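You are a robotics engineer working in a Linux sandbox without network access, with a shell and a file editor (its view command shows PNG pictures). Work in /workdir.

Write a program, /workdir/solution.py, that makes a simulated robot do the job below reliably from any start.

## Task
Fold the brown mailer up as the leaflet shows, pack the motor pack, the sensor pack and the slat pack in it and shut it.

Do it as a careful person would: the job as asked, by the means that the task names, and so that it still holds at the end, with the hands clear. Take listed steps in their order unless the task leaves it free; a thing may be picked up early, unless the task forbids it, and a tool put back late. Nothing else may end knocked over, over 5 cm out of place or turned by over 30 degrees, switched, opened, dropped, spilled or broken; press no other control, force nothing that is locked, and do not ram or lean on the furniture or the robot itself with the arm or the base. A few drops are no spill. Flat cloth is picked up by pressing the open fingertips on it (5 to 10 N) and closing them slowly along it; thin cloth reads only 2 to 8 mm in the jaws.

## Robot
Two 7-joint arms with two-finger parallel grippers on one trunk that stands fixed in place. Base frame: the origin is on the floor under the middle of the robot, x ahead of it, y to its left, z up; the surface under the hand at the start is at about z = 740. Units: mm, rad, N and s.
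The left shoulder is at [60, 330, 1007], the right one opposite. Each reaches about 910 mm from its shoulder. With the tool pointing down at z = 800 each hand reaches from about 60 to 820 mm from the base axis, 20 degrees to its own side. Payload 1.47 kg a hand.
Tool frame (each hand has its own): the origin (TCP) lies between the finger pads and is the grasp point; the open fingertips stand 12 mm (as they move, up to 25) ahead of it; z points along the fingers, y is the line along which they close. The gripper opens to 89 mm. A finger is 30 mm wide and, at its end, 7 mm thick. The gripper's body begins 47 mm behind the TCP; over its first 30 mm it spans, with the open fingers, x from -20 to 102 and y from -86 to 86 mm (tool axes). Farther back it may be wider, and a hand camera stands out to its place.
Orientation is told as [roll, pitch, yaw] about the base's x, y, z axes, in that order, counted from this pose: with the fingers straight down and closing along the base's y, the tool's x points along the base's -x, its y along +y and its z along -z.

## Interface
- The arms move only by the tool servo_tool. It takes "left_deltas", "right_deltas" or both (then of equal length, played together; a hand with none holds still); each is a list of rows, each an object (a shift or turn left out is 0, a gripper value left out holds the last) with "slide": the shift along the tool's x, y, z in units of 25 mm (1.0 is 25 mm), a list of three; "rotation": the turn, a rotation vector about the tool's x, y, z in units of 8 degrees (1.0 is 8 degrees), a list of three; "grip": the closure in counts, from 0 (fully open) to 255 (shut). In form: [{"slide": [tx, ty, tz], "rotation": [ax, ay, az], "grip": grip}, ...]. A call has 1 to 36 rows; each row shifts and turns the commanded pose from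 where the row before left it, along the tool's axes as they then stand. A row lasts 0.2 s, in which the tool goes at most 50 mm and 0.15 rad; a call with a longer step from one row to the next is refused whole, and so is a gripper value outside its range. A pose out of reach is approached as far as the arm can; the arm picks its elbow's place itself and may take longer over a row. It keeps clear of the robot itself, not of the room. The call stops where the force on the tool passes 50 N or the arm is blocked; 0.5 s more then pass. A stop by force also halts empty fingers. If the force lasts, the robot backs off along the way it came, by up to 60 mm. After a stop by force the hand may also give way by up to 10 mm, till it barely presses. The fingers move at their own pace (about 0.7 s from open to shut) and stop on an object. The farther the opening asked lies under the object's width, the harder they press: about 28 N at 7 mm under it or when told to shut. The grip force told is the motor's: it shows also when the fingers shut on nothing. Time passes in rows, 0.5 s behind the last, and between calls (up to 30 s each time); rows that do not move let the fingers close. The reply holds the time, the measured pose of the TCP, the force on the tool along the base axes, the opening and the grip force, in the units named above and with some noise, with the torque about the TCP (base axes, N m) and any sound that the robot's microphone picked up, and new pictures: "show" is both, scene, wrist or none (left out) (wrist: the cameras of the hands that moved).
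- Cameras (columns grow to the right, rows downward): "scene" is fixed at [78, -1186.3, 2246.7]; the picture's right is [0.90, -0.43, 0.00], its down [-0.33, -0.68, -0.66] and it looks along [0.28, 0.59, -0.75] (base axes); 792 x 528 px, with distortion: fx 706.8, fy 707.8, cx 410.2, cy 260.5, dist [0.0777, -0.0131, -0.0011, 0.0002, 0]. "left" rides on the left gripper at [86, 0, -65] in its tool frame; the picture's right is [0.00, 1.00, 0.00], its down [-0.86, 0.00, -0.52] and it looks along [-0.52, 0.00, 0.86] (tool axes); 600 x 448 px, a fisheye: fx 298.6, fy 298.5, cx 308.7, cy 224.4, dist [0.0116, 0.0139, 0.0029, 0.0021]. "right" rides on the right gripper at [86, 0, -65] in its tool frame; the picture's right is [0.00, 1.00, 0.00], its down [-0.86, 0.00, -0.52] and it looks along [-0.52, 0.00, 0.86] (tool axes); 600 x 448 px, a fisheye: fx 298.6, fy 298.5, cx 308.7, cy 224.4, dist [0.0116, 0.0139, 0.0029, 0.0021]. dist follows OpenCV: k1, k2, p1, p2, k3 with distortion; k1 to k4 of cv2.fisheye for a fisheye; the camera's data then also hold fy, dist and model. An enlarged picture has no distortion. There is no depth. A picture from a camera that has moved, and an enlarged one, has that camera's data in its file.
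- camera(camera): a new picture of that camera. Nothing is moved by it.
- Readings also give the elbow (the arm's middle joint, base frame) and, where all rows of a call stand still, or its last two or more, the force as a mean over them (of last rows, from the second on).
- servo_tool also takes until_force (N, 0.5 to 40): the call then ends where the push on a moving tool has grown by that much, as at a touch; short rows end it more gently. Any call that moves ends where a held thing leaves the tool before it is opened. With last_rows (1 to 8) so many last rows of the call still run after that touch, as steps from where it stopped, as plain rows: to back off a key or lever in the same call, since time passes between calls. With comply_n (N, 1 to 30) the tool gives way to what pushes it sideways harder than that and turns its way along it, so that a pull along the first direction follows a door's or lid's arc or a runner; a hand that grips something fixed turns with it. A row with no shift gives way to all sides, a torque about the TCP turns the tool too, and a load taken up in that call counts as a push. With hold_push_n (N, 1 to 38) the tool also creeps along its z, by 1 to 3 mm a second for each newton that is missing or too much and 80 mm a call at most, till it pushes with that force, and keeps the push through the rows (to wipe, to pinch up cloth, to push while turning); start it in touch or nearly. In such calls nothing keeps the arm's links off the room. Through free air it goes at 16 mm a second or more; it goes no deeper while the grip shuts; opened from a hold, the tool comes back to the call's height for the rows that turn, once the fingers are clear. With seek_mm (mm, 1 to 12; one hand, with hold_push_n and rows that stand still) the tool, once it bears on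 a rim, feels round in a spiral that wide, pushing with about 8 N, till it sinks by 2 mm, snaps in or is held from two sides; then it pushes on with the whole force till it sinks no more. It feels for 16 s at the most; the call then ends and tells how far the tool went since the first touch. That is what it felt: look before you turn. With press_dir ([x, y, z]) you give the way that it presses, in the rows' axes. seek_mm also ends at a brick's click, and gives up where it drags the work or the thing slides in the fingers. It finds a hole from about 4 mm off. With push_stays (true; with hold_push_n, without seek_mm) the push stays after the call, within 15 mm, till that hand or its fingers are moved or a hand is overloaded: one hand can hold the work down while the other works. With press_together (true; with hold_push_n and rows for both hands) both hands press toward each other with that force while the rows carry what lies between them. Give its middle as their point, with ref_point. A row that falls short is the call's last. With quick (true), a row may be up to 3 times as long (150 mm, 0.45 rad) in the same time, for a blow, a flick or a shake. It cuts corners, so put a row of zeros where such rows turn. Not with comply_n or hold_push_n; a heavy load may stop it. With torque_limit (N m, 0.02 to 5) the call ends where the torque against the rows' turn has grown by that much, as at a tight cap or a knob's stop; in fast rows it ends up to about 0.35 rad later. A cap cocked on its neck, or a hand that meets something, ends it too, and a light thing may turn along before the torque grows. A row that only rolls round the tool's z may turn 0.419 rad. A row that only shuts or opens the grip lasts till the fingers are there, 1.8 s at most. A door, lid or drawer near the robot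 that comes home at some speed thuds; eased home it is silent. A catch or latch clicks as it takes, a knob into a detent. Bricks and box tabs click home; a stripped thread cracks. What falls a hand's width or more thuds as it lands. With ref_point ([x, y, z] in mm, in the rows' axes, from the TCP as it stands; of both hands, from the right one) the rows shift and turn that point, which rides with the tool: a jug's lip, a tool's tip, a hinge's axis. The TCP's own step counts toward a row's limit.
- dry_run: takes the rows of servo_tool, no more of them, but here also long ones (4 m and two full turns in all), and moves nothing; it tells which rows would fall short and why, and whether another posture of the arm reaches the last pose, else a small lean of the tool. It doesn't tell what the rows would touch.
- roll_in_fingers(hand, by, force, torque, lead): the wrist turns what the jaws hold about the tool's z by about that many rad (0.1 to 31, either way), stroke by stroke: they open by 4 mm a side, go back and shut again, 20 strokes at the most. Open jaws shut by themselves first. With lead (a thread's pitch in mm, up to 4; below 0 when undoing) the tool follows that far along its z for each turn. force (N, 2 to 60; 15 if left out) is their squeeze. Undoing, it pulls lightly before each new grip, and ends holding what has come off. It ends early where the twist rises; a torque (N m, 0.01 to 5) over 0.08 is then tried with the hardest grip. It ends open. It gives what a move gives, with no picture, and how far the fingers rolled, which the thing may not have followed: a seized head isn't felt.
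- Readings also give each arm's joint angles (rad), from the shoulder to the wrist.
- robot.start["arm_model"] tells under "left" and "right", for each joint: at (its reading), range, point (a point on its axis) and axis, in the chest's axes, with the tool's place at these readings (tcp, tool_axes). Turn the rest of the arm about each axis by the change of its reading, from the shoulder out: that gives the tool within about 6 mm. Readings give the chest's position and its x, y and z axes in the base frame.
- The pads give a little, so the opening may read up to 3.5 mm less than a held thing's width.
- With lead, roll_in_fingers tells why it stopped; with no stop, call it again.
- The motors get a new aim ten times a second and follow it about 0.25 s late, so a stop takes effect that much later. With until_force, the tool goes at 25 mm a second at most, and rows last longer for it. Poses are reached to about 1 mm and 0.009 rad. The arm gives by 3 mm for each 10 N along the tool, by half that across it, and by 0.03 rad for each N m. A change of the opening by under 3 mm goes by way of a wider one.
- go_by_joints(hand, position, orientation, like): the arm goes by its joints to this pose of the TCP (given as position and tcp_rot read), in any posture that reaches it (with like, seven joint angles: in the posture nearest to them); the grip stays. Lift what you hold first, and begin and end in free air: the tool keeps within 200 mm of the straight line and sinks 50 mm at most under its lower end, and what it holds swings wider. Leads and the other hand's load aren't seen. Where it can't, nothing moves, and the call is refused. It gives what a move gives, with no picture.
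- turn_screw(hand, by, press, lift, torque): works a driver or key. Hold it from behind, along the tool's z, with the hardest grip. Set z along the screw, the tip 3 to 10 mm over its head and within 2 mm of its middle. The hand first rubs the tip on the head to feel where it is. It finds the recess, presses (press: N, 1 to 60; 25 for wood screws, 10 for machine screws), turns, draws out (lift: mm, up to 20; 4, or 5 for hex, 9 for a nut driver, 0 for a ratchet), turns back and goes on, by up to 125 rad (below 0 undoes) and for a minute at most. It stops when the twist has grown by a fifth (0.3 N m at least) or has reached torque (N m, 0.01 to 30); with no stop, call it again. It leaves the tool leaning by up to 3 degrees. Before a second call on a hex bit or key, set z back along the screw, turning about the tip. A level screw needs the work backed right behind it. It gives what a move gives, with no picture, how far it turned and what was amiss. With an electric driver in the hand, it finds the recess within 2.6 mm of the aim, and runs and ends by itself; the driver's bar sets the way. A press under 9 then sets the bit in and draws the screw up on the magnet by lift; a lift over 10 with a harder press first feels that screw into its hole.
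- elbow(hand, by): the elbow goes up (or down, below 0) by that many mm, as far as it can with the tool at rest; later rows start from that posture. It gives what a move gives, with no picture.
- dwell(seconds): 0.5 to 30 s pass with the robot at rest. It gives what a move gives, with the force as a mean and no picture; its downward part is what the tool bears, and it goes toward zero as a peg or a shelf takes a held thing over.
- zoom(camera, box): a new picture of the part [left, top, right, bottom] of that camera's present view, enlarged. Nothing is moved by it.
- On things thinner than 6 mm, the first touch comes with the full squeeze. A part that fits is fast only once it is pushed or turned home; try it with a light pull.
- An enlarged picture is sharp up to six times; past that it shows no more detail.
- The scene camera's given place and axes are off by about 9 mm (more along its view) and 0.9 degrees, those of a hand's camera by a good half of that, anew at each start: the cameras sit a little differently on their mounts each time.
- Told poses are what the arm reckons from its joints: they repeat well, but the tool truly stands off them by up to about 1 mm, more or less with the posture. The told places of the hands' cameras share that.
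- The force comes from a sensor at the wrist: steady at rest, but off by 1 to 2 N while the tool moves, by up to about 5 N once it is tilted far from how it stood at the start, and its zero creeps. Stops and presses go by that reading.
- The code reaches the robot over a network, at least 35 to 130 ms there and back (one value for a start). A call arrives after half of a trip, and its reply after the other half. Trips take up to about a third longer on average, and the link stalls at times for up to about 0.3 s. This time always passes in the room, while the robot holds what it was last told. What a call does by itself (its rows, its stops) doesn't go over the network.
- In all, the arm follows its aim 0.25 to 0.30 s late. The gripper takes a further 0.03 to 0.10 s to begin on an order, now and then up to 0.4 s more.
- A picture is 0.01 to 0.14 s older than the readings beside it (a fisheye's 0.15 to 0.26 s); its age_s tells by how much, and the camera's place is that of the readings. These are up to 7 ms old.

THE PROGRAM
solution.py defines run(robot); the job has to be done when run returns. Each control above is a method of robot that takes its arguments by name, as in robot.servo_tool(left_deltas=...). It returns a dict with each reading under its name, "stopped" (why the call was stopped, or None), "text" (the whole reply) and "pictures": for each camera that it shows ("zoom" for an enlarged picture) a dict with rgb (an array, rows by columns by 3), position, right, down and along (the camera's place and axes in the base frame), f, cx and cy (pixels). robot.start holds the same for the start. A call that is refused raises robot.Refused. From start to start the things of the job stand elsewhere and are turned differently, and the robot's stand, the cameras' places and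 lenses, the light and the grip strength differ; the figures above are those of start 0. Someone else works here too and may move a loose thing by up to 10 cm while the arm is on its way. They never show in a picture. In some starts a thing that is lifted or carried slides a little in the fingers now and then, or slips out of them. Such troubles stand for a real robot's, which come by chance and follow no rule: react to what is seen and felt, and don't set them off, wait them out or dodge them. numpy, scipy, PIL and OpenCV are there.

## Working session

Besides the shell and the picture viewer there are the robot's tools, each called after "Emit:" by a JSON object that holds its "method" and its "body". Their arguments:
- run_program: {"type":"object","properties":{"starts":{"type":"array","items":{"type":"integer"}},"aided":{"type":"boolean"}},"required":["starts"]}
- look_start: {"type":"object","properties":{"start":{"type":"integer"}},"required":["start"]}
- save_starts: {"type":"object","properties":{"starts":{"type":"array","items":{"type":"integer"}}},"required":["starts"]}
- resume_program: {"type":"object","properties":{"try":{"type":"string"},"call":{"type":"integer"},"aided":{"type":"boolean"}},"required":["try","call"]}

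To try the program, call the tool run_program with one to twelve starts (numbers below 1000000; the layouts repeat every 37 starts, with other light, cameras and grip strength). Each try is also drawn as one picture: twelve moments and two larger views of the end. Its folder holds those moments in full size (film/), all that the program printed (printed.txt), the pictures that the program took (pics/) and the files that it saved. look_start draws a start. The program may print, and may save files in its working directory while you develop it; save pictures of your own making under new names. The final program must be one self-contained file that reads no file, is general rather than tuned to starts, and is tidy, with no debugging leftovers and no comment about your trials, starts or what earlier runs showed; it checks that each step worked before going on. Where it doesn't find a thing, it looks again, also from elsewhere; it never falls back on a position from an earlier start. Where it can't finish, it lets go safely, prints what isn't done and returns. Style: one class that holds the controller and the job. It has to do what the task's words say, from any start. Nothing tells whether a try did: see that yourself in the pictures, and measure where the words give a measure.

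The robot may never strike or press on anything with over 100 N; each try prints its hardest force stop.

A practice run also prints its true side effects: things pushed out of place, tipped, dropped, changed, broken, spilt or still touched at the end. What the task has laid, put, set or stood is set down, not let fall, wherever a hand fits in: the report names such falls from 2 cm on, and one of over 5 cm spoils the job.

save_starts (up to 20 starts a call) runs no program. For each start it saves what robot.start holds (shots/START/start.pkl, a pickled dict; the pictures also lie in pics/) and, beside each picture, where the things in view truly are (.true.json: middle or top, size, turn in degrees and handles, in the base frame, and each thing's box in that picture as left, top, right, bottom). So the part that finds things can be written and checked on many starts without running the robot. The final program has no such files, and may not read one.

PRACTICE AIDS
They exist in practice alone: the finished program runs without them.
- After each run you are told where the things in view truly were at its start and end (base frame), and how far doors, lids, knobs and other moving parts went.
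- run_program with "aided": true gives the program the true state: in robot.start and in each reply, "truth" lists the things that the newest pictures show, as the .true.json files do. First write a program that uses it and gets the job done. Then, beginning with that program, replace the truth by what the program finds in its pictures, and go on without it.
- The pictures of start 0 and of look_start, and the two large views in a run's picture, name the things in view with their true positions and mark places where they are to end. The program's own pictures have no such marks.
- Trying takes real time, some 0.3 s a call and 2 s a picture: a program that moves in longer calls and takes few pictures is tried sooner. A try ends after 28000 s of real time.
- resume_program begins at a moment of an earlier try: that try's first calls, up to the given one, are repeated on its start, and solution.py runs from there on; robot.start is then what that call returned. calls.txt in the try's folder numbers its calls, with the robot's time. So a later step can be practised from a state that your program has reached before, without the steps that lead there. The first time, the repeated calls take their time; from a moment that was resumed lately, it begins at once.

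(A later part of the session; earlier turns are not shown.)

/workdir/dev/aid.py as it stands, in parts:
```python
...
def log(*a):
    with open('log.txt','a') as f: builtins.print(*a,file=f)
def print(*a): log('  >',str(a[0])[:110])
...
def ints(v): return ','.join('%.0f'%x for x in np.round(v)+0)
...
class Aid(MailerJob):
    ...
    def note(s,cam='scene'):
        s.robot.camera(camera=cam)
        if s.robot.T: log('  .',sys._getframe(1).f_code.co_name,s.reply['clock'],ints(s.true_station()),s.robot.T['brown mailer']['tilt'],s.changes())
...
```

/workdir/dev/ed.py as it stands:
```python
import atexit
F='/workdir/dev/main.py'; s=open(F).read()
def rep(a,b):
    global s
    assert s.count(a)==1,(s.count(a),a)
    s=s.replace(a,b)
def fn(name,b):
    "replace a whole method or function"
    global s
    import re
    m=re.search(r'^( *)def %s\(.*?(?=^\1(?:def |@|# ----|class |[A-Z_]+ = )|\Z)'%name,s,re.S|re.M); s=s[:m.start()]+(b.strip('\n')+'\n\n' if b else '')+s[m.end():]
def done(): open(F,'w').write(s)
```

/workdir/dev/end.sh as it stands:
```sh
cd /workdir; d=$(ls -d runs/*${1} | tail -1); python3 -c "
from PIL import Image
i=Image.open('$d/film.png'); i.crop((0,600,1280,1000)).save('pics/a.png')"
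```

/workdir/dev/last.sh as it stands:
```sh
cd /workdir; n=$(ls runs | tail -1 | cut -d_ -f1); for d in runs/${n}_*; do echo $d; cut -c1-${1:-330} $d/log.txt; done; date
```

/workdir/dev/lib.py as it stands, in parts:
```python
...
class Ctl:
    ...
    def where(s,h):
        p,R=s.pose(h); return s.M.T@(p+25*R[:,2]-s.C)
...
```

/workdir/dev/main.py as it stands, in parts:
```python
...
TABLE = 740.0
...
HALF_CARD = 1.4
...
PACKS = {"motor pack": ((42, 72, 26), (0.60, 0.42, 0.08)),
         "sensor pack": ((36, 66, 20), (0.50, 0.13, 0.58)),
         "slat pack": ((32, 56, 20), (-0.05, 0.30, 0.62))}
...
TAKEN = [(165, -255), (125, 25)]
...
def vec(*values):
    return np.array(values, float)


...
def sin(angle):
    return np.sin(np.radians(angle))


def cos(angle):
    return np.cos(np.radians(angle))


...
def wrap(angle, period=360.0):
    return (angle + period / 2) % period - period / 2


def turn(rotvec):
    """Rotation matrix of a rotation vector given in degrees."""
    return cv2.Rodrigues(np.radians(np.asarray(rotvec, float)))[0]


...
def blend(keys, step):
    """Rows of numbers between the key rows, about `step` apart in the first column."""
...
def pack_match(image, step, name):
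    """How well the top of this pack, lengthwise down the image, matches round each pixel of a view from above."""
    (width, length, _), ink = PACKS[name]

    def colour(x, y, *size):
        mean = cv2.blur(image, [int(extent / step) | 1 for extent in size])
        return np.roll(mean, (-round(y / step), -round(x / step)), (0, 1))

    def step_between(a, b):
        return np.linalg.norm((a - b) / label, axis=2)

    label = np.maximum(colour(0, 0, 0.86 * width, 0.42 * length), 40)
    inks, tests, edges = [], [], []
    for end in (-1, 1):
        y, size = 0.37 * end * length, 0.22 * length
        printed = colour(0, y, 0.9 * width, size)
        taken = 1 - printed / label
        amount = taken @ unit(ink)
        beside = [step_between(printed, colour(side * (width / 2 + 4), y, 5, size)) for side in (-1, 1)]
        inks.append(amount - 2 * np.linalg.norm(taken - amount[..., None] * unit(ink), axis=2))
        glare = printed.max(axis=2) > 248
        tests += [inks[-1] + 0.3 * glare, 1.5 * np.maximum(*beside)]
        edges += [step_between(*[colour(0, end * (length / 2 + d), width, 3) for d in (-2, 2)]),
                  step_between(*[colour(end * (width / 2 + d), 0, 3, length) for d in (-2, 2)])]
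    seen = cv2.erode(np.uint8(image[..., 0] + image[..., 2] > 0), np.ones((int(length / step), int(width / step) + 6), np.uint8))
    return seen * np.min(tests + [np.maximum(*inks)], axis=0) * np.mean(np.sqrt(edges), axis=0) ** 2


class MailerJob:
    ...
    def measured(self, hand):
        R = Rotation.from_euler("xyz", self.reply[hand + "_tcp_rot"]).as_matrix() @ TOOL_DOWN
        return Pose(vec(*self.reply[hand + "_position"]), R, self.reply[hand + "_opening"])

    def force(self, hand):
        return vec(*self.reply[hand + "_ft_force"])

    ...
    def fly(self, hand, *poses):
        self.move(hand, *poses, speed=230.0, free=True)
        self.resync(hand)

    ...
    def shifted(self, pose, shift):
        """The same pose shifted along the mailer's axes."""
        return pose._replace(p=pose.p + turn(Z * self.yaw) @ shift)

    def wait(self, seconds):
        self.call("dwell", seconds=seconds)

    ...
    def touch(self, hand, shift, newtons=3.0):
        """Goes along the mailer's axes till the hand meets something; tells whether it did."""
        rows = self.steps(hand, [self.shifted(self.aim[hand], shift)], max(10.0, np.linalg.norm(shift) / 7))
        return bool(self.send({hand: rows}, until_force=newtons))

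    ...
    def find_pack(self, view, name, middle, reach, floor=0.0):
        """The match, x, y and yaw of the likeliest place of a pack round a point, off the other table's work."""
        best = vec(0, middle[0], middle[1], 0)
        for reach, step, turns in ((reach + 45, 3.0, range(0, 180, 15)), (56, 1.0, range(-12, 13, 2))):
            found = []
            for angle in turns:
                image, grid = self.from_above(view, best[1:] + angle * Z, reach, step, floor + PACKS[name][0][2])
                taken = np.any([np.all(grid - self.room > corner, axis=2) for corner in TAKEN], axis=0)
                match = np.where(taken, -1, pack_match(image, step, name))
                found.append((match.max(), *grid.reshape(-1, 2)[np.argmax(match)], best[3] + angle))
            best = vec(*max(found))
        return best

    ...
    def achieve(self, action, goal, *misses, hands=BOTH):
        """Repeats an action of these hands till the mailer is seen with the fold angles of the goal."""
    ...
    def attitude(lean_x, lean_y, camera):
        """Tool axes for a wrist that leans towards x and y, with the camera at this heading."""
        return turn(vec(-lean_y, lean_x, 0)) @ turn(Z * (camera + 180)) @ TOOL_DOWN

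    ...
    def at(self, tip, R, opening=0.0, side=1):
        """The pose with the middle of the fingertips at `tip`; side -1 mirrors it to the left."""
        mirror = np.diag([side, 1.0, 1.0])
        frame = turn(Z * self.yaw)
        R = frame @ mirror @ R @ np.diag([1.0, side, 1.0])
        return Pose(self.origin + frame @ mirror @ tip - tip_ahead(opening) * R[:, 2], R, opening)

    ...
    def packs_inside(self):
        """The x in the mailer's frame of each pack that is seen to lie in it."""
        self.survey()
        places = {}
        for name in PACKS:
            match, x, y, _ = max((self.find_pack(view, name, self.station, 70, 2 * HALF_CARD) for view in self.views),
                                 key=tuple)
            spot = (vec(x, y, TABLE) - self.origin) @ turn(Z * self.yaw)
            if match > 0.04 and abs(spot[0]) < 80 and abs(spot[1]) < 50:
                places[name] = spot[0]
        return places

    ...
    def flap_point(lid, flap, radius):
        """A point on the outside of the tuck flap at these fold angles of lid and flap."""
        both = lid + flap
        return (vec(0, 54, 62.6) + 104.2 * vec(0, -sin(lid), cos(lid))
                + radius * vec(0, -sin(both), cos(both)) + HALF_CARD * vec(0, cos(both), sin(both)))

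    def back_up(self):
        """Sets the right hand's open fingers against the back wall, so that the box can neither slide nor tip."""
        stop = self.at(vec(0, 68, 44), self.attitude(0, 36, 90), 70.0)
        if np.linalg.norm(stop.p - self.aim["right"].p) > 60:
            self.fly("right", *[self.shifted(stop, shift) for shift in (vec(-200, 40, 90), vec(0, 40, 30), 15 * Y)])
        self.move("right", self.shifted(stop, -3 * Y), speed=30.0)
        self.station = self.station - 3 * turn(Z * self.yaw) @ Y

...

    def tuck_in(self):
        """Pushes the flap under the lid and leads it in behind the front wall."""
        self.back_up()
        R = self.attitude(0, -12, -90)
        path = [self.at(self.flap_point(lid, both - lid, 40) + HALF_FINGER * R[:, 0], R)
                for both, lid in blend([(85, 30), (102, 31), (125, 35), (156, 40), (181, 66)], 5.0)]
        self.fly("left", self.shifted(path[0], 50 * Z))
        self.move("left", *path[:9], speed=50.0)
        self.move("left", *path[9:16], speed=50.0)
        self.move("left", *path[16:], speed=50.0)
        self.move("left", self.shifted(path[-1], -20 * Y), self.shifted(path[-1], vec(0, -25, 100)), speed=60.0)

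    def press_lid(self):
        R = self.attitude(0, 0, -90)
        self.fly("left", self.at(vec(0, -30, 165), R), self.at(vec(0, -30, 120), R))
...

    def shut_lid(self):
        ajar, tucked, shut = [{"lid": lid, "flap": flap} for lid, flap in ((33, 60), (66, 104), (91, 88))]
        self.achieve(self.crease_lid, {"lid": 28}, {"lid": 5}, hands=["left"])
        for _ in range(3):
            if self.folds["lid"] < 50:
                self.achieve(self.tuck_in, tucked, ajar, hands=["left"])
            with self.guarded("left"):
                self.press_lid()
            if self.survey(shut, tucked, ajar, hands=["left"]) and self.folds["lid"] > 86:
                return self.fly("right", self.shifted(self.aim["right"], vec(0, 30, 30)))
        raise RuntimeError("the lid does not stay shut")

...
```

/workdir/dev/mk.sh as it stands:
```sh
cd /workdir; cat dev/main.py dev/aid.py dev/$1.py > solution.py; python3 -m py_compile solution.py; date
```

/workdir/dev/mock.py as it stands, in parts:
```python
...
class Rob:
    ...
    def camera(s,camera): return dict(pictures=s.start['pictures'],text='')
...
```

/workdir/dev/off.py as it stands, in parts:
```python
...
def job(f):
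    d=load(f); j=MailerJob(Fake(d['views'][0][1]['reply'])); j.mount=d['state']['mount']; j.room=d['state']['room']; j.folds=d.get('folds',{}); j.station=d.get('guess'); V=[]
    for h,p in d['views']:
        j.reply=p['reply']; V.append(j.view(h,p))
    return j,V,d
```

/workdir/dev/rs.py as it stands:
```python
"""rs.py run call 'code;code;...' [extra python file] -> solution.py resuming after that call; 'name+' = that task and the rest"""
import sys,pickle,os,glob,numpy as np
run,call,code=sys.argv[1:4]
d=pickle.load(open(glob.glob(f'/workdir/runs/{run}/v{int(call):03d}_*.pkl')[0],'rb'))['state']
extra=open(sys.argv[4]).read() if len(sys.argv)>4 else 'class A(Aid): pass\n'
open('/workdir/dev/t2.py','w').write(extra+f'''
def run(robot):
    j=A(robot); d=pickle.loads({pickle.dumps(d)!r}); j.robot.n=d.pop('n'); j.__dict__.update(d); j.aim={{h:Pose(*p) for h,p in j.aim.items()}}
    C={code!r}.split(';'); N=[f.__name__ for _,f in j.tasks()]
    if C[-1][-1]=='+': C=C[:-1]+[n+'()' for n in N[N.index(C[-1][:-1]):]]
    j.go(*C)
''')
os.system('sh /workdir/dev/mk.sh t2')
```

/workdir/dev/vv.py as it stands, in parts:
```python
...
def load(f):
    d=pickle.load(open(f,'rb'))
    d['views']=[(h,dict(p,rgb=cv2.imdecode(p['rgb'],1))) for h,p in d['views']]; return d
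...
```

View /workdir/runs/051_start26/film.png

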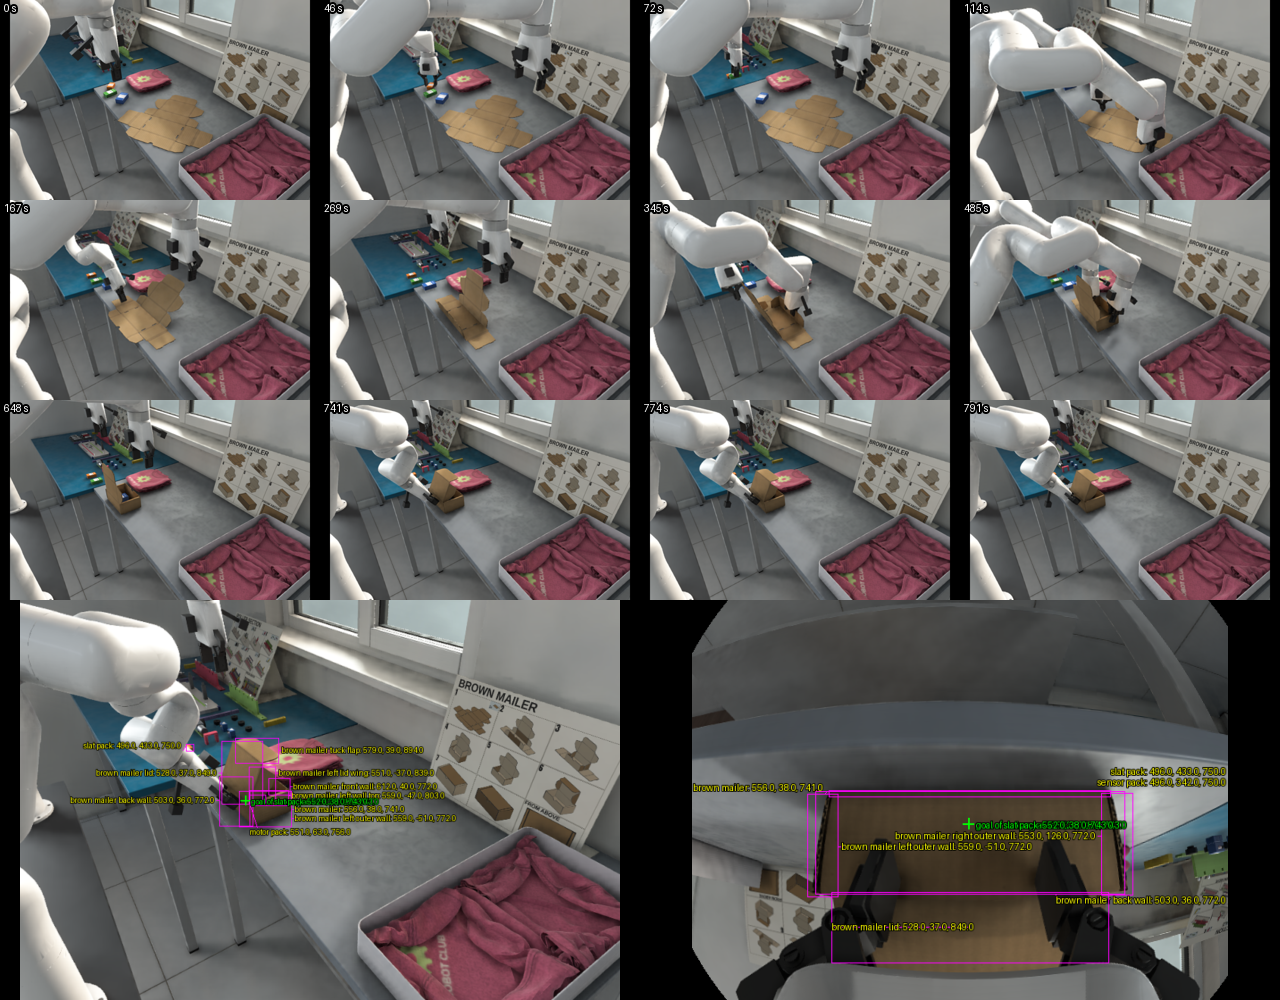

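```bash
cd /workdir && ls runs/051_start26; cat dev/vv.py; cat dev/ov.py; cat dev/off.py; tail -42 runs/051_start26/calls.txt | cut -c1-200; cat runs/042*/log.txt | cut -c1-250
```

```text
calls.txt
film
film.png
log.txt
pics
printed.txt
solution.py
v266_packs_inside.pkl
v285_end.pkl
v285_packs_inside.pkl
v301_rlw.pkl
v318_llw.pkl
v329_end.pkl
v329_tf.pkl
v339_l.pkl
v349_l.pkl
v359_l.pkl
v369_l.pkl
v379_l.pkl
import pickle,sys,cv2,numpy as np
def load(f):
    d=pickle.load(open(f,'rb'))
    d['views']=[(h,dict(p,rgb=cv2.imdecode(p['rgb'],1))) for h,p in d['views']]; return d
if __name__=='__main__':
    ims=[p['rgb'] for f in sys.argv[1:] for h,p in load(f)['views']]
    ims+=[ims[0]*0]*(len(ims)%2)
    cv2.imwrite('/workdir/pics/a.png',np.vstack([np.hstack(ims[i:i+2]) for i in range(0,len(ims),2)])[...,::-1])
"""overlay fit on saved views"""
from off import *
def show(j,V,st,folds):
    o=[]
    for v in V:
        a=v.picture['rgb'].copy(); a[~v.clear]=a[~v.clear]//2
        for m,c in((v.card,(0,255,0)),(j.silhouette(v,mailer_outlines(st,folds)),(255,0,0))):
            a[cv2.morphologyEx(np.uint8(m),cv2.MORPH_GRADIENT,np.ones((2,2),np.uint8))>0]=c
        o.append(a)
    return o
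def save(ims,cols=2):
    ims=ims+[ims[0]*0]*(-len(ims)%cols)
    cv2.imwrite('/workdir/pics/a.png',np.vstack([np.hstack(ims[i:i+cols]) for i in range(0,len(ims),cols)])[...,::-1])
if __name__=='__main__':
    ims=[]
    for f in sys.argv[1:]:
        j,V,d=job(f); ims+=show(j,V,d['state']['station'],d['state']['folds'])
    save(ims)
import sys; sys.path.insert(0,'/workdir/dev')
from main import *
from vv import load
np.set_printoptions(precision=2,suppress=True,linewidth=200)
class Fake:
    def __init__(s,r): s.start=r
def job(f):
    d=load(f); j=MailerJob(Fake(d['views'][0][1]['reply'])); j.mount=d['state']['mount']; j.room=d['state']['room']; j.folds=d.get('folds',{}); j.station=d.get('guess'); V=[]
    for h,p in d['views']:
        j.reply=p['reply']; V.append(j.view(h,p))
    return j,V,d
339 722.2 s camera
340 723.3 s servo_tool
341 725.9 s servo_tool
342 729.3 s servo_tool
343 731.3 s servo_tool
344 733.9 s servo_tool
345 736.9 s servo_tool
346 739.0 s servo_tool
347 740.1 s dwell
348 740.1 s camera
349 740.6 s camera
350 741.4 s servo_tool
351 743.2 s servo_tool
352 746.6 s servo_tool
353 748.7 s servo_tool
354 750.5 s servo_tool
355 753.3 s servo_tool
356 755.3 s servo_tool
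357 756.3 s dwell
358 756.4 s camera
359 756.8 s camera
360 757.7 s servo_tool
361 760.3 s servo_tool
362 763.7 s servo_tool
363 765.7 s servo_tool
364 767.5 s servo_tool
365 770.3 s servo_tool
366 772.4 s servo_tool
367 773.4 s dwell
368 773.4 s camera
369 774.0 s camera
370 774.8 s servo_tool
371 776.8 s servo_tool
372 780.1 s servo_tool
373 782.1 s servo_tool
374 783.9 s servo_tool
375 786.7 s servo_tool
376 789.0 s servo_tool
377 790.0 s dwell
378 790.1 s camera
379 790.6 s camera
380 790.6 s camera
begin 508.5 [437.0, -32.0, 741.0] 90.0 0 bw=91 liw=89 llw=100 low=90 lwt=90 riw=87 rlw=98 row=90 rwt=92 tf=46
  crease_lid l 511.6 e [-1 -2  7] F [ 0  0 11] q [-0.1  1.   0.9] elb1293 
crease_lid 511.6 [438.0, -32.0, 741.0] 90.0 0 l=10
  crease_lid l 513.8 e [-1  0  2] F [-1  0  5] q [-0.1  1.   0.9] elb1286 
crease_lid 513.8 [438.0, -32.0, 741.0] 90.0 0 l=27
  crease_lid l 516.5 e [0 0 0] F [-1  0  2] q [-0.1  0.9  0.8] elb1262 
crease_lid 516.5 [440.0, -31.0, 747.0] 90.0 6 fw=91 l=59
  crease_lid l 518.4 e [-2  0 -1] F [-1  0  0] q [-0.1  1.2  0.8] elb1274 
crease_lid 518.4 [440.0, -30.0, 741.0] 90.0 0 l=27
  tuck_in l 522.9 e [0 0 1] F [ 0 -2  2] q [-0.   1.3  0.7] elb1231 
tuck_in 522.9 [436.0, -30.0, 741.0] 90.0 0 l=37 tf=76
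  tuck_in l 525.0 e [ 0 -1  1] F [-1 -3  2] q [-0.   1.2  0.7] elb1230 
tuck_in 525.0 [436.0, -31.0, 741.0] 90.0 0 l=42 tf=105
  tuck_in l 526.8 e [0 0 0] F [ 0 -3  1] q [-0.   1.1  0.7] elb1211 
tuck_in 526.8 [436.0, -31.0, 741.0] 90.0 0 l=64 tf=108
tuck_in 529.7 [438.0, -31.0, 741.0] 90.0 0 tf=106
  press_lid l 531.0 e [-1  1  2] F [0 0 1] q [-0.1  1.   0.8] elb1266 
  press_lid l 533.4 e [ 0  0 -2] F [-1  0  1] q [-0.2  0.9  0.8] elb1250 
press_lid 533.4 [437.0, -30.0, 742.0] 90.0 0 l=85 tf=94
press_lid 560.8 [437.0, -30.0, 741.0] 90.0 0 fw=89 l=91 tf=88
  press_lid l 562.1 e [ 0  0 -2] F [0 0 0] q [-0.1  1.1  0.8] elb1271 
press_lid 562.1 [437.0, -30.0, 741.0] 90.0 0 
run 572.7 [437.0, -30.0, 741.0] 90.0 0 
```

```bash
cd /workdir && python3 dev/vv.py runs/051_start26/v285_packs_inside.pkl runs/051_start26/v349_l.pkl runs/051_start26/v339_l.pkl
```

```text
(no output)
```

View /workdir/pics/a.png

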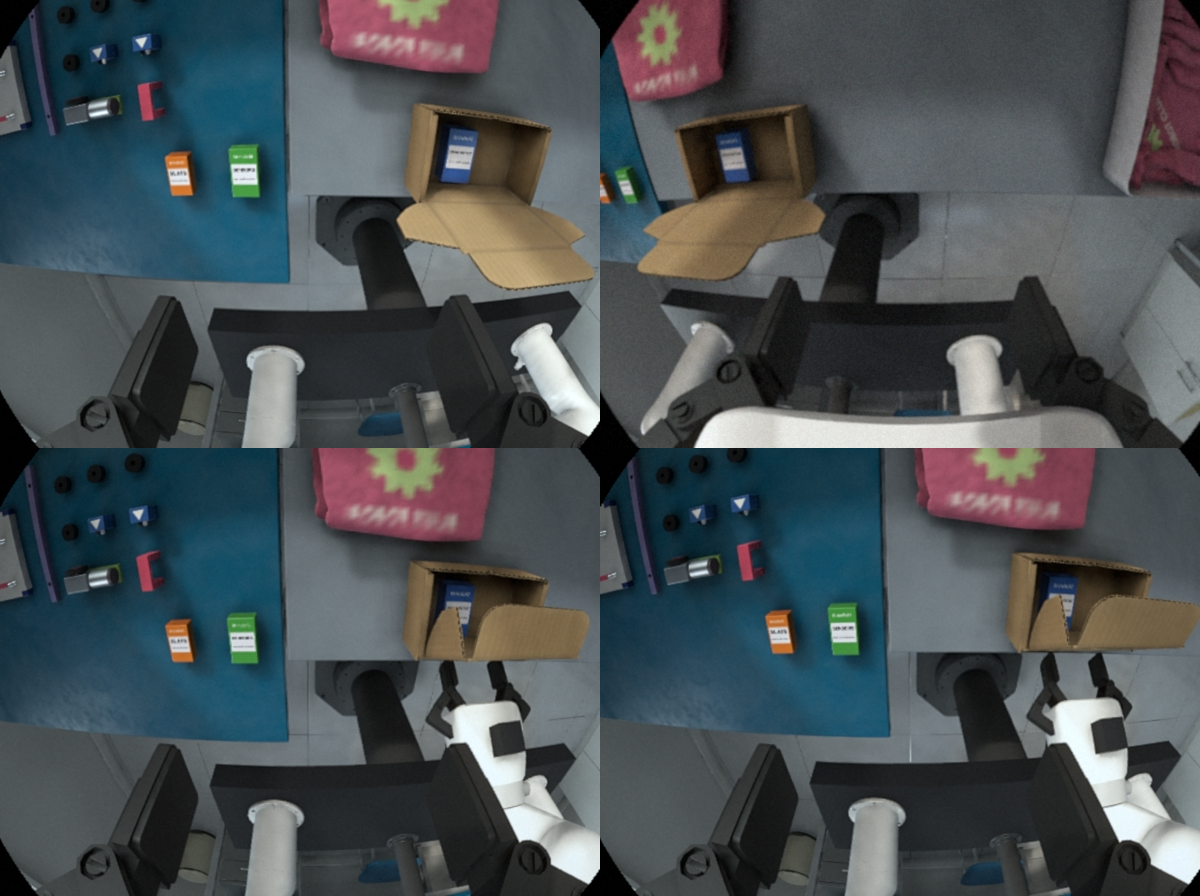

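```bash
cd /workdir/dev && python3 - <<'E'
from ed import *
rep('inks, tests, edges = [], [], []','inks, edges, tests = [], [], [2.5 * (label.min(axis=2) / label.max(axis=2) - 0.6)]')
done()
E
cat s3.py | head -40; ls ../runs/045_start31 | tail -30 | tr '\n' ' '; cat > s5.py <<'E'
from off import *
for f in sys.argv[1:]:
    j,V,d=job(f); j.station=d['state']['station']
    for name in PACKS:
        out=[]
        for v in V:
            r=j.find_pack(v,name,j.station,70,2.8); out.append('%.3f %s %.0f'%(r[0],((vec(r[1],r[2],TABLE)-j.origin)@turn(Z*j.yaw))[:2].round(),wrap(r[3]-j.yaw,180)))
        print(f[-22:],name,out)
E
python3 s5.py ../runs/051_start26/*inside.pkl ../runs/050*/*inside.pkl
```

```text
from s1 import truth,pickle,np
from main import *
import os,time
np.set_printoptions(precision=2,suppress=True,linewidth=200)
class R: pass
M=[]
for n in sorted(map(int,os.listdir('/workdir/shots'))):
    T=truth(n); r=R(); r.start=pickle.load(open(f'/workdir/shots/{n}/start.pkl','rb')); j=MailerJob(r)
    t=time.time(); V=[j.view(h,r.start['pictures'][h]) for h in('left',)]
    sh=T.get('folded pink t-shirt'); j.room=vec(357 if sh is None else sh['centre'][0]-293,j.find_corner(V[0])[1])
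    for k in PACKS:
        p=j.find_pack(V[0],k,j.room+(100,-200),380); e=p[1:3]-T[k]['centre'][:2]; M.append(p[0])
        if abs(e).max()>14 or p[0]<.08: print(n,k,'%.3f %s %.0f'%(p[0],e.round(),wrap(p[3]-T[k]['yaw'],180)),(p[1:3]-j.room).round())
print(time.time()-t,np.percentile(M,[0,5,50,100]))
v05_p_park.pkl v06_p_park.pkl v07_p_park.pkl v08_p_park.pkl v09_p_park.pkl v10_m_park.pkl v11_m_lay.pkl v12_m_lay.pkl v13_m_break.pkl v14_m_back.pkl v15_m_front.pkl v16_m_turn.pkl v17_m_ears1.pkl v18_m_clamp.pkl v19_m_ears2.pkl v20_m_side1.pkl v21_m_side1.pkl v22_m_swap.pkl v23_m_side2.pkl v24_m_side2.pkl v25_m_slide.pkl v26_p_motor.pkl v27_p_sensor.pkl v28_m_sensor.pkl v29_p_slat.pkl v30_m_slat.pkl v31_m_wing1.pkl v32_m_wing2.pkl v33_m_flap.pkl v34_m_lid.pkl /v266_packs_inside.pkl motor pack ['0.080 [139. 124.] -12', '0.017 [-77. -50.] 73']
/v266_packs_inside.pkl sensor pack ['0.011 [-60.  13.] -4', '0.004 [128.  71.] -56']
/v266_packs_inside.pkl slat pack ['0.192 [-67. -33.] 90', '0.281 [70. 15.] -33']
/v285_packs_inside.pkl motor pack ['0.151 [26.  5.] -0', '0.180 [25.  5.] -0']
/v285_packs_inside.pkl sensor pack ['0.018 [-30. -23.] 85', '0.061 [ 19. -25.] 83']
/v285_packs_inside.pkl slat pack ['0.211 [-71. -33.] -86', '0.162 [97.  8.] 13']
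/v269_packs_inside.pkl motor pack ['0.094 [112.  99.] -11', '0.009 [121. -59.] -56']
/v269_packs_inside.pkl sensor pack ['0.006 [-69.  13.] -6', '0.003 [129. -85.] 77']
/v269_packs_inside.pkl slat pack ['0.096 [-71. -35.] 90', '0.130 [91. 39.] -62']
/v272_packs_inside.pkl motor pack ['0.030 [103. 102.] -8', '0.016 [-100.  105.] 3']
/v272_packs_inside.pkl sensor pack ['0.000 [ -72. -105.] -42', '0.004 [144. -89.] 81']
/v272_packs_inside.pkl slat pack ['0.226 [-72. -36.] -90', '0.110 [89. 38.] -60']
/v262_packs_inside.pkl motor pack ['0.057 [137. 125.] -12', '0.014 [-73. -50.] 75']
/v262_packs_inside.pkl sensor pack ['0.010 [-59.  14.] -4', '0.002 [143. -88.] 81']
/v262_packs_inside.pkl slat pack ['0.185 [-69. -33.] -86', '0.123 [74. 36.] -48']
/v281_packs_inside.pkl motor pack ['0.003 [ 64. 106.] -78', '0.003 [162. 102.] -27']
/v281_packs_inside.pkl sensor pack ['0.004 [124.  47.] -48', '0.002 [-74.  91.] 27']
/v281_packs_inside.pkl slat pack ['0.001 [150.  50.] -78', '0.002 [-108.   58.] 62']
/v270_packs_inside.pkl motor pack ['0.015 [87. 37.] 11', '0.029 [-104.  102.] -3']
/v270_packs_inside.pkl sensor pack ['0.024 [-84.  55.] 12', '0.005 [113. -90.] 72']
/v270_packs_inside.pkl slat pack ['0.216 [ 38. -32.] -90', '0.207 [ 66. -11.] -72']
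```

```bash
cd /workdir/dev && python3 - <<'E'
from ed import *
rep('''    label = np.maximum(colour(0, 0, 0.86 * width, 0.42 * length), 40)
    inks, edges, tests = [], [], [2.5 * (label.min(axis=2) / label.max(axis=2) - 0.6)]
''','''    label = colour(0, 0, 0.86 * width, 0.42 * length)
    whiteness = label.min(axis=2) / np.maximum(label.max(axis=2), 40)
    label = np.maximum(label, 30)
    inks, edges, tests = [], [], [2.5 * (whiteness - 0.6)]
''')
done()
E
python3 s5.py ../runs/051_start26/*inside.pkl ../runs/050*/*inside.pkl | cut -c1-120; python3 - <<'E'
import sys; sys.path.insert(0,'/workdir/dev')
from vv import *
d=load('/workdir/runs/045_start31/v30_m_slat.pkl'); print(d.keys())
E
python3 s3.py
```

```text
/v266_packs_inside.pkl motor pack ['0.036 [111. 101.] 8', '0.017 [-77. -50.] 73']
/v266_packs_inside.pkl sensor pack ['0.003 [124.  47.] -48', '0.006 [-88. 118.] 13']
/v266_packs_inside.pkl slat pack ['0.000 [130.  79.] -88', '0.001 [-147.  -62.] -78']
/v285_packs_inside.pkl motor pack ['0.151 [26.  5.] -0', '0.180 [25.  5.] -0']
/v285_packs_inside.pkl sensor pack ['0.003 [133.  48.] -60', '0.023 [-17. -13.] -10']
/v285_packs_inside.pkl slat pack ['0.041 [47. 27.] 21', '0.000 [167. -32.] 33']
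/v269_packs_inside.pkl motor pack ['0.094 [112.  99.] -11', '0.009 [121. -59.] -56']
/v269_packs_inside.pkl sensor pack ['0.002 [78. 88.] -27', '0.011 [132. -34.] 83']
/v269_packs_inside.pkl slat pack ['0.001 [159.  54.] -84', '0.000 [-146.   59.] 78']
/v272_packs_inside.pkl motor pack ['0.068 [109.  99.] 2', '0.016 [-100.  105.] 3']
/v272_packs_inside.pkl sensor pack ['0.000 [ -72. -105.] -42', '0.002 [-91. 114.] 17']
/v272_packs_inside.pkl slat pack ['0.001 [150.   5.] 88', '0.007 [-89. 125.] 48']
/v262_packs_inside.pkl motor pack ['0.027 [110. 110.] 10', '0.014 [-73. -50.] 75']
/v262_packs_inside.pkl sensor pack ['0.002 [ -52. -108.] -34', '0.002 [-116.   53.] 27']
/v262_packs_inside.pkl slat pack ['0.008 [-123.  -63.] -55', '0.002 [-81.  82.] 48']
/v281_packs_inside.pkl motor pack ['0.003 [ 64. 106.] -78', '0.003 [162. 102.] -27']
/v281_packs_inside.pkl sensor pack ['0.004 [124.  47.] -48', '0.002 [-74.  91.] 27']
/v281_packs_inside.pkl slat pack ['0.001 [150.  50.] -78', '0.002 [-108.   58.] 62']
/v270_packs_inside.pkl motor pack ['0.015 [87. 37.] 11', '0.029 [-104.  102.] -3']
/v270_packs_inside.pkl sensor pack ['0.005 [130. -85.] 79', '0.005 [113. -90.] 72']
/v270_packs_inside.pkl slat pack ['0.002 [151.   2.] 84', '0.000 [-142.   60.] 78']
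dict_keys(['guess', 'folds', 'views', 'mount', 'room', 'T', 'step', 'true', 'angles'])
20 slat pack 0.043 [-6.  4.] 1 [ 41. -68.]
31 motor pack 0.013 [-48. -78.] -30 [ 151. -104.]
31 slat pack 0.042 [-2.  4.] 2 [ 165. -109.]
33 motor pack -0.000 [ 66. 573.] -81 [125. 304.]
33 sensor pack 0.001 [95.  4.] -75 [ 164. -167.]
33 slat pack 0.005 [  71. -205.] 24 [ 134. -285.]
105 motor pack 0.017 [-53. -77.] -29 [146. -99.]
142 motor pack 0.022 [-45. -67.] -21 [ 154. -105.]
179 motor pack 0.019 [-50. -80.] -66 [ 149. -100.]
2.249523639678955 [0.   0.04 0.18 0.42]
```

```bash
cd /workdir/dev && python3 - <<'E'
from ed import *
rep('''                taken = np.any([np.all(grid - self.room > corner, axis=2) for corner in TAKEN], axis=0)
                match = np.where(taken, -1, pack_match(image, step, name))
''','''                elsewhere = np.all([grid < self.room] + [grid > self.room + corner for corner in TAKEN], axis=3)
                match = np.where(elsewhere.any(axis=0), -1, pack_match(image, step, name))
''')
rep('round a point, off the other table\'s work."""','round a point, on the free table."""')
rep('''            match, x, y, _ = max((self.find_pack(view, name, self.station, 70, 2 * HALF_CARD) for view in self.views),''',
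'''            match, x, y, _ = max((self.find_pack(view, name, self.station, 420, 2 * HALF_CARD) for view in self.views),''')
fn('tuck_in','''
    def tuck_in(self):
        """One finger bears the lid down while the other leads the flap in behind the front wall."""
        self.back_up()
        span, path = 58.0, []
        for lid, flap in blend([(29, 52), (32, 70), (36, 90), (42, 110), (50, 118), (58, 117), (70, 107), (86, 90)], 2.0):
            radius = min(42, span * cos(lid) / sin(flap))
            path.append(self.at(self.flap_point(lid, flap, radius) + span / 2 * Y, self.attitude(0, 0, 180), span))
        self.fly("left", self.shifted(path[0], 50 * Z))
        self.move("left", *path, speed=40.0)
        self.touch("left", -8 * Z, 5.0)
        self.wait(25)
        self.move("left", self.shifted(self.aim["left"], vec(0, -4, 12)), speed=20.0)
''')
fn('press_lid','')
fn('shut_lid','''
    def shut_lid(self):
        self.achieve(self.crease_lid, {"lid": 28}, {"lid": 5}, hands=["left"])
        outcomes = [{"lid": lid, "flap": flap} for lid, flap in ((94, 86), (70, 100), (46, 70), (28, 60))]
        self.achieve(self.tuck_in, *outcomes, hands=["left"])
        self.fly("right", self.shifted(self.aim["right"], vec(0, 30, 30)))
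''')
done()
E
cat > x1.py <<'E'
class A(Aid):
    def move(s,hand,*poses,**k):
        if sys._getframe(1).f_code.co_name=='tuck_in' and len(poses)>5:
            for a,b in ((0,5),(5,8),(8,12),(12,16),(16,20),(20,26),(26,99)):
                super().move(hand,*poses[a:b],**k); s.robot.camera(camera='left'); s.note(); log('     F',ints(turn(Z*s.yaw).T@s.force('left')),ints(turn(Z*s.yaw).T@s.force('right')),s.measured('left').opening)
        else: super().move(hand,*poses,**k)
E
cd .. && python3 dev/rs.py 050_start26 262 'fill_box+' dev/x1.py
```

```text
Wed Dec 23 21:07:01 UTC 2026
```

Emit:
{"method": "resume_program", "body": {"try": "050_start26", "call": 262, "aided": true}}

```text
start 26: the program ran to its end; ended at 916 s after 174 calls; force stops 0; side effects: none; picture: runs/052_start26/film.png
truly, at the start (base frame, mm): brown mailer middle [592.0, -246.0, 741.0], turned -61.0 degrees; motor pack middle [539.0, 68.0, 753.0], turned -51.0 degrees; brown mailer inside top [595.0, -244.0, 743.0], turned -61.0 degrees; sensor pack middle [508.0, 157.0, 750.0], turned -82.0 degrees; slat pack middle [543.0, 229.0, 750.0], turned -42.0 degrees; brown mailer left front ear middle [466.0, -192.0, 741.0], turned to -0.0 degrees (shut 90.0, open 0.0); brown mailer front wall middle [518.0, -288.0, 741.0], turned to 0.0 degrees (shut 90.0, open 0.0); brown mailer left outer wall middle [533.0, -143.0, 741.0], turned to -0.0 degrees (shut 90.0, open 0.0); brown mailer left inner wall middle [500.0, -84.0, 741.0], turned to 0.0 degrees (shut 90.0, open 0.0); brown mailer left wall top middle [517.0, -113.0, 741.0], turned to 0.0 degrees (shut 90.0, open 0.0); brown mailer left back ear middle [611.0, -111.0, 741.0], turned to 0.0 degrees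 (shut 90.0, open 0.0); brown mailer right front ear middle [572.0, -382.0, 741.0], turned to -0.0 degrees (shut 90.0, open 0.0); folded pink t-shirt middle [750.0, 147.0, 771.0], turned -89.0 degrees; brown mailer back wall middle [665.0, -205.0, 741.0], turned to -0.0 degrees (shut 90.0, open 0.0); folded pink t-shirt middle [758.0, 152.0, 750.0], turned -91.0 degrees; brown mailer left lid wing middle [689.0, -78.0, 741.0], turned to 0.0 degrees (shut 90.0, open 0.0)
truly, at the end (base frame, mm): brown mailer middle [547.0, 38.0, 741.0], turned 92.0 degrees; brown mailer back wall middle [494.0, 37.0, 772.0], turned to 91.2 degrees (shut 90.0, open 0.0); brown mailer lid middle [547.0, 38.0, 807.0], turned to 83.8 degrees (shut 90.0, open 0.0); brown mailer left wall top middle [550.0, -47.0, 803.0], turned to 84.9 degrees (shut 90.0, open 0.0); brown mailer left lid wing middle [551.0, -37.0, 785.0], turned to 95.2 degrees (shut 90.0, open 0.0); brown mailer right lid wing middle [547.0, 113.0, 785.0], turned to 96.0 degrees (shut 90.0, open 0.0); brown mailer right wall top middle [545.0, 123.0, 802.0], turned to 91.7 degrees (shut 90.0, open 0.0); brown mailer left inner wall middle [550.0, -43.0, 773.0], turned to 94.4 degrees (shut 90.0, open 0.0); brown mailer left outer wall middle [550.0, -50.0, 772.0], turned to 89.6 degrees (shut 90.0, open 0.0); brown mailer right outer wall middle [545.0, 127.0, 772.0], turned to 89.5 degrees (shut 90.0, open 0.0); brown mailer tuck flap middle [599.0, 40.0, 784.0], turned to 94.7 degrees (shut 90.0, open 0.0); brown mailer left front ear middle [582.0, -46.0, 772.0], turned to 89.5 degrees (shut 90.0, open 0.0); brown mailer front wall middle [603.0, 40.0, 772.0], turned to 87.1 degrees (shut 90.0, open 0.0); folded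 pink t-shirt middle [750.0, 147.0, 771.0], turned -89.0 degrees; folded pink t-shirt middle [758.0, 152.0, 750.0], turned -91.0 degrees; motor clamp middle [600.0, 455.0, 758.0], turned -90.0 degrees
truly, parts that move: brown mailer left front ear turns from 90 (shut) to 0 (open) degrees: -0 at the start, -0 to 89.5 on the way, 89.5 at the end; brown mailer front wall turns from 90 (shut) to 0 (open) degrees: 0 at the start, 0 to 87.3 on the way, 87.1 at the end; brown mailer left outer wall turns from 90 (shut) to 0 (open) degrees: -0 at the start, -0 to 89.8 on the way, 89.6 at the end; brown mailer left inner wall turns from 90 (shut) to 0 (open) degrees: 0 at the start, 0 to 95.7 on the way, 94.4 at the end; brown mailer left wall top turns from 90 (shut) to 0 (open) degrees: 0 at the start, 0 to 84.9 on the way, 84.9 at the end; brown mailer left back ear turns from 90 (shut) to 0 (open) degrees: 0 at the start, 0 to 89.5 on the way, 89.5 at the end; brown mailer right front ear turns from 90 (shut) to 0 (open) degrees: -0 at the start, -0 to 89.5 on the way, 89.5 at the end; brown mailer back wall turns from 90 (shut) to 0 (open) degrees: -0 at the start, -0 to 91.3 on the way, 91.2 at the end
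```

```bash
cd /workdir && sh dev/last.sh
```

```text
runs/052_start26
packs_ins #266  m3 534,41,90   lfe=90 liw=95 low=90 lwt=84 rfe=90 row=90 rwt=93 
   in  match 18,16,29,8,38,2 |197,-3,13,0 |302,36,10,-1 |393,36,10,-1
packs_ins #285  m3 534,41,90   bw=90 fw=87 riw=86 
   in 24 match 16,18,28,8,36,9 |24,4,16,0 |302,36,10,-1 |393,36,10,-1
packs_ins #295  m3 533,42,90    
   in 41 match 19,19,27,7,38,15 |41,3,16,1 |300,36,10,-1 |391,35,10,-1
packs_ins #314  m4 534,42,90    
   in 44,-28 match 23,19,17,23,38,11 |41,3,16,1 |-27,4,13,0 |391,36,10,-1
packs_ins #323  m4 534,42,90    
   in 44,-28 match 21,19,17,23,37,11 |41,3,16,1 |-27,4,13,0 |391,36,10,-1
packs_ins #333  m3 534,42,90    
   in 44,-48 match 21,18,17,11,37,10 |41,3,16,1 |-48,5,13,-1 |391,36,10,-1
packs_ins #352  m3 533,42,90    
   in 45,-50,-5 match 22,19,19,17,17,29 |44,3,16,1 |-50,5,13,-2 |-5,2,13,-1
rlw #368  m4,4,9 534,41,90   rlw=96 | l:1
llw #384  m4,5,9 534,40,90   llw=96 
tf #395  m5,7 537,39,90   bw=91 tf=47 | bw:89 l:5
l #405  m4,5 547,38,92   l=27 
  . move 871.6 547,38,92 0 l=38 tf=84
     F 1,-2,2 0,1,0 58.2
  . move 872.9 547,39,92 0 l=43 tf=104
     F 0,-3,2 0,2,0 58.2
  . move 874.4 547,38,92 0 l=51 tf=114
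     F 0,-3,3 0,3,0 58.9
  . move 875.9 547,38,92 0 
     F 2,0,7 0,3,0 60.2
  . move 877.4 547,38,92 0 l=60 tf=110
     F 2,2,7 0,1,0 60.5
  . move 879.4 549,38,92 0 l=71 tf=103
     F 1,2,8 0,0,0 60.5
  . move 880.9 549,38,92 0 l=77 tf=99
     F 2,0,10 0,0,0 60.8
l #435  m4,4,14,17 547,38,92   l=84 tf=95 | l:94 tf:86
END 916.1 
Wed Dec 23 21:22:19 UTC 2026
```

```bash
cd /workdir && sed -n '286,296p;315,334p' runs/052_start26/calls.txt | tr '\n' ';'; sh dev/end.sh
```

```text
286 620.0 s servo_tool;287 622.4 s servo_tool;288 624.4 s servo_tool;289 626.2 s servo_tool;290 627.2 s servo_tool;291 629.1 s servo_tool;292 631.0 s servo_tool;293 632.0 s dwell;294 632.0 s camera;295 632.1 s camera;296 639.6 s servo_tool;315 677.3 s servo_tool;316 679.7 s servo_tool;317 681.9 s servo_tool;318 683.1 s servo_tool;319 684.9 s servo_tool;320 686.8 s servo_tool;321 687.9 s dwell;322 687.9 s camera;323 688.0 s camera;324 694.7 s servo_tool;325 696.9 s servo_tool;326 698.9 s servo_tool;327 700.7 s servo_tool;328 701.9 s servo_tool;329 703.7 s servo_tool;330 705.5 s servo_tool;331 706.5 s dwell;332 706.6 s camera;333 706.6 s camera;334 713.2 s servo_tool;
```

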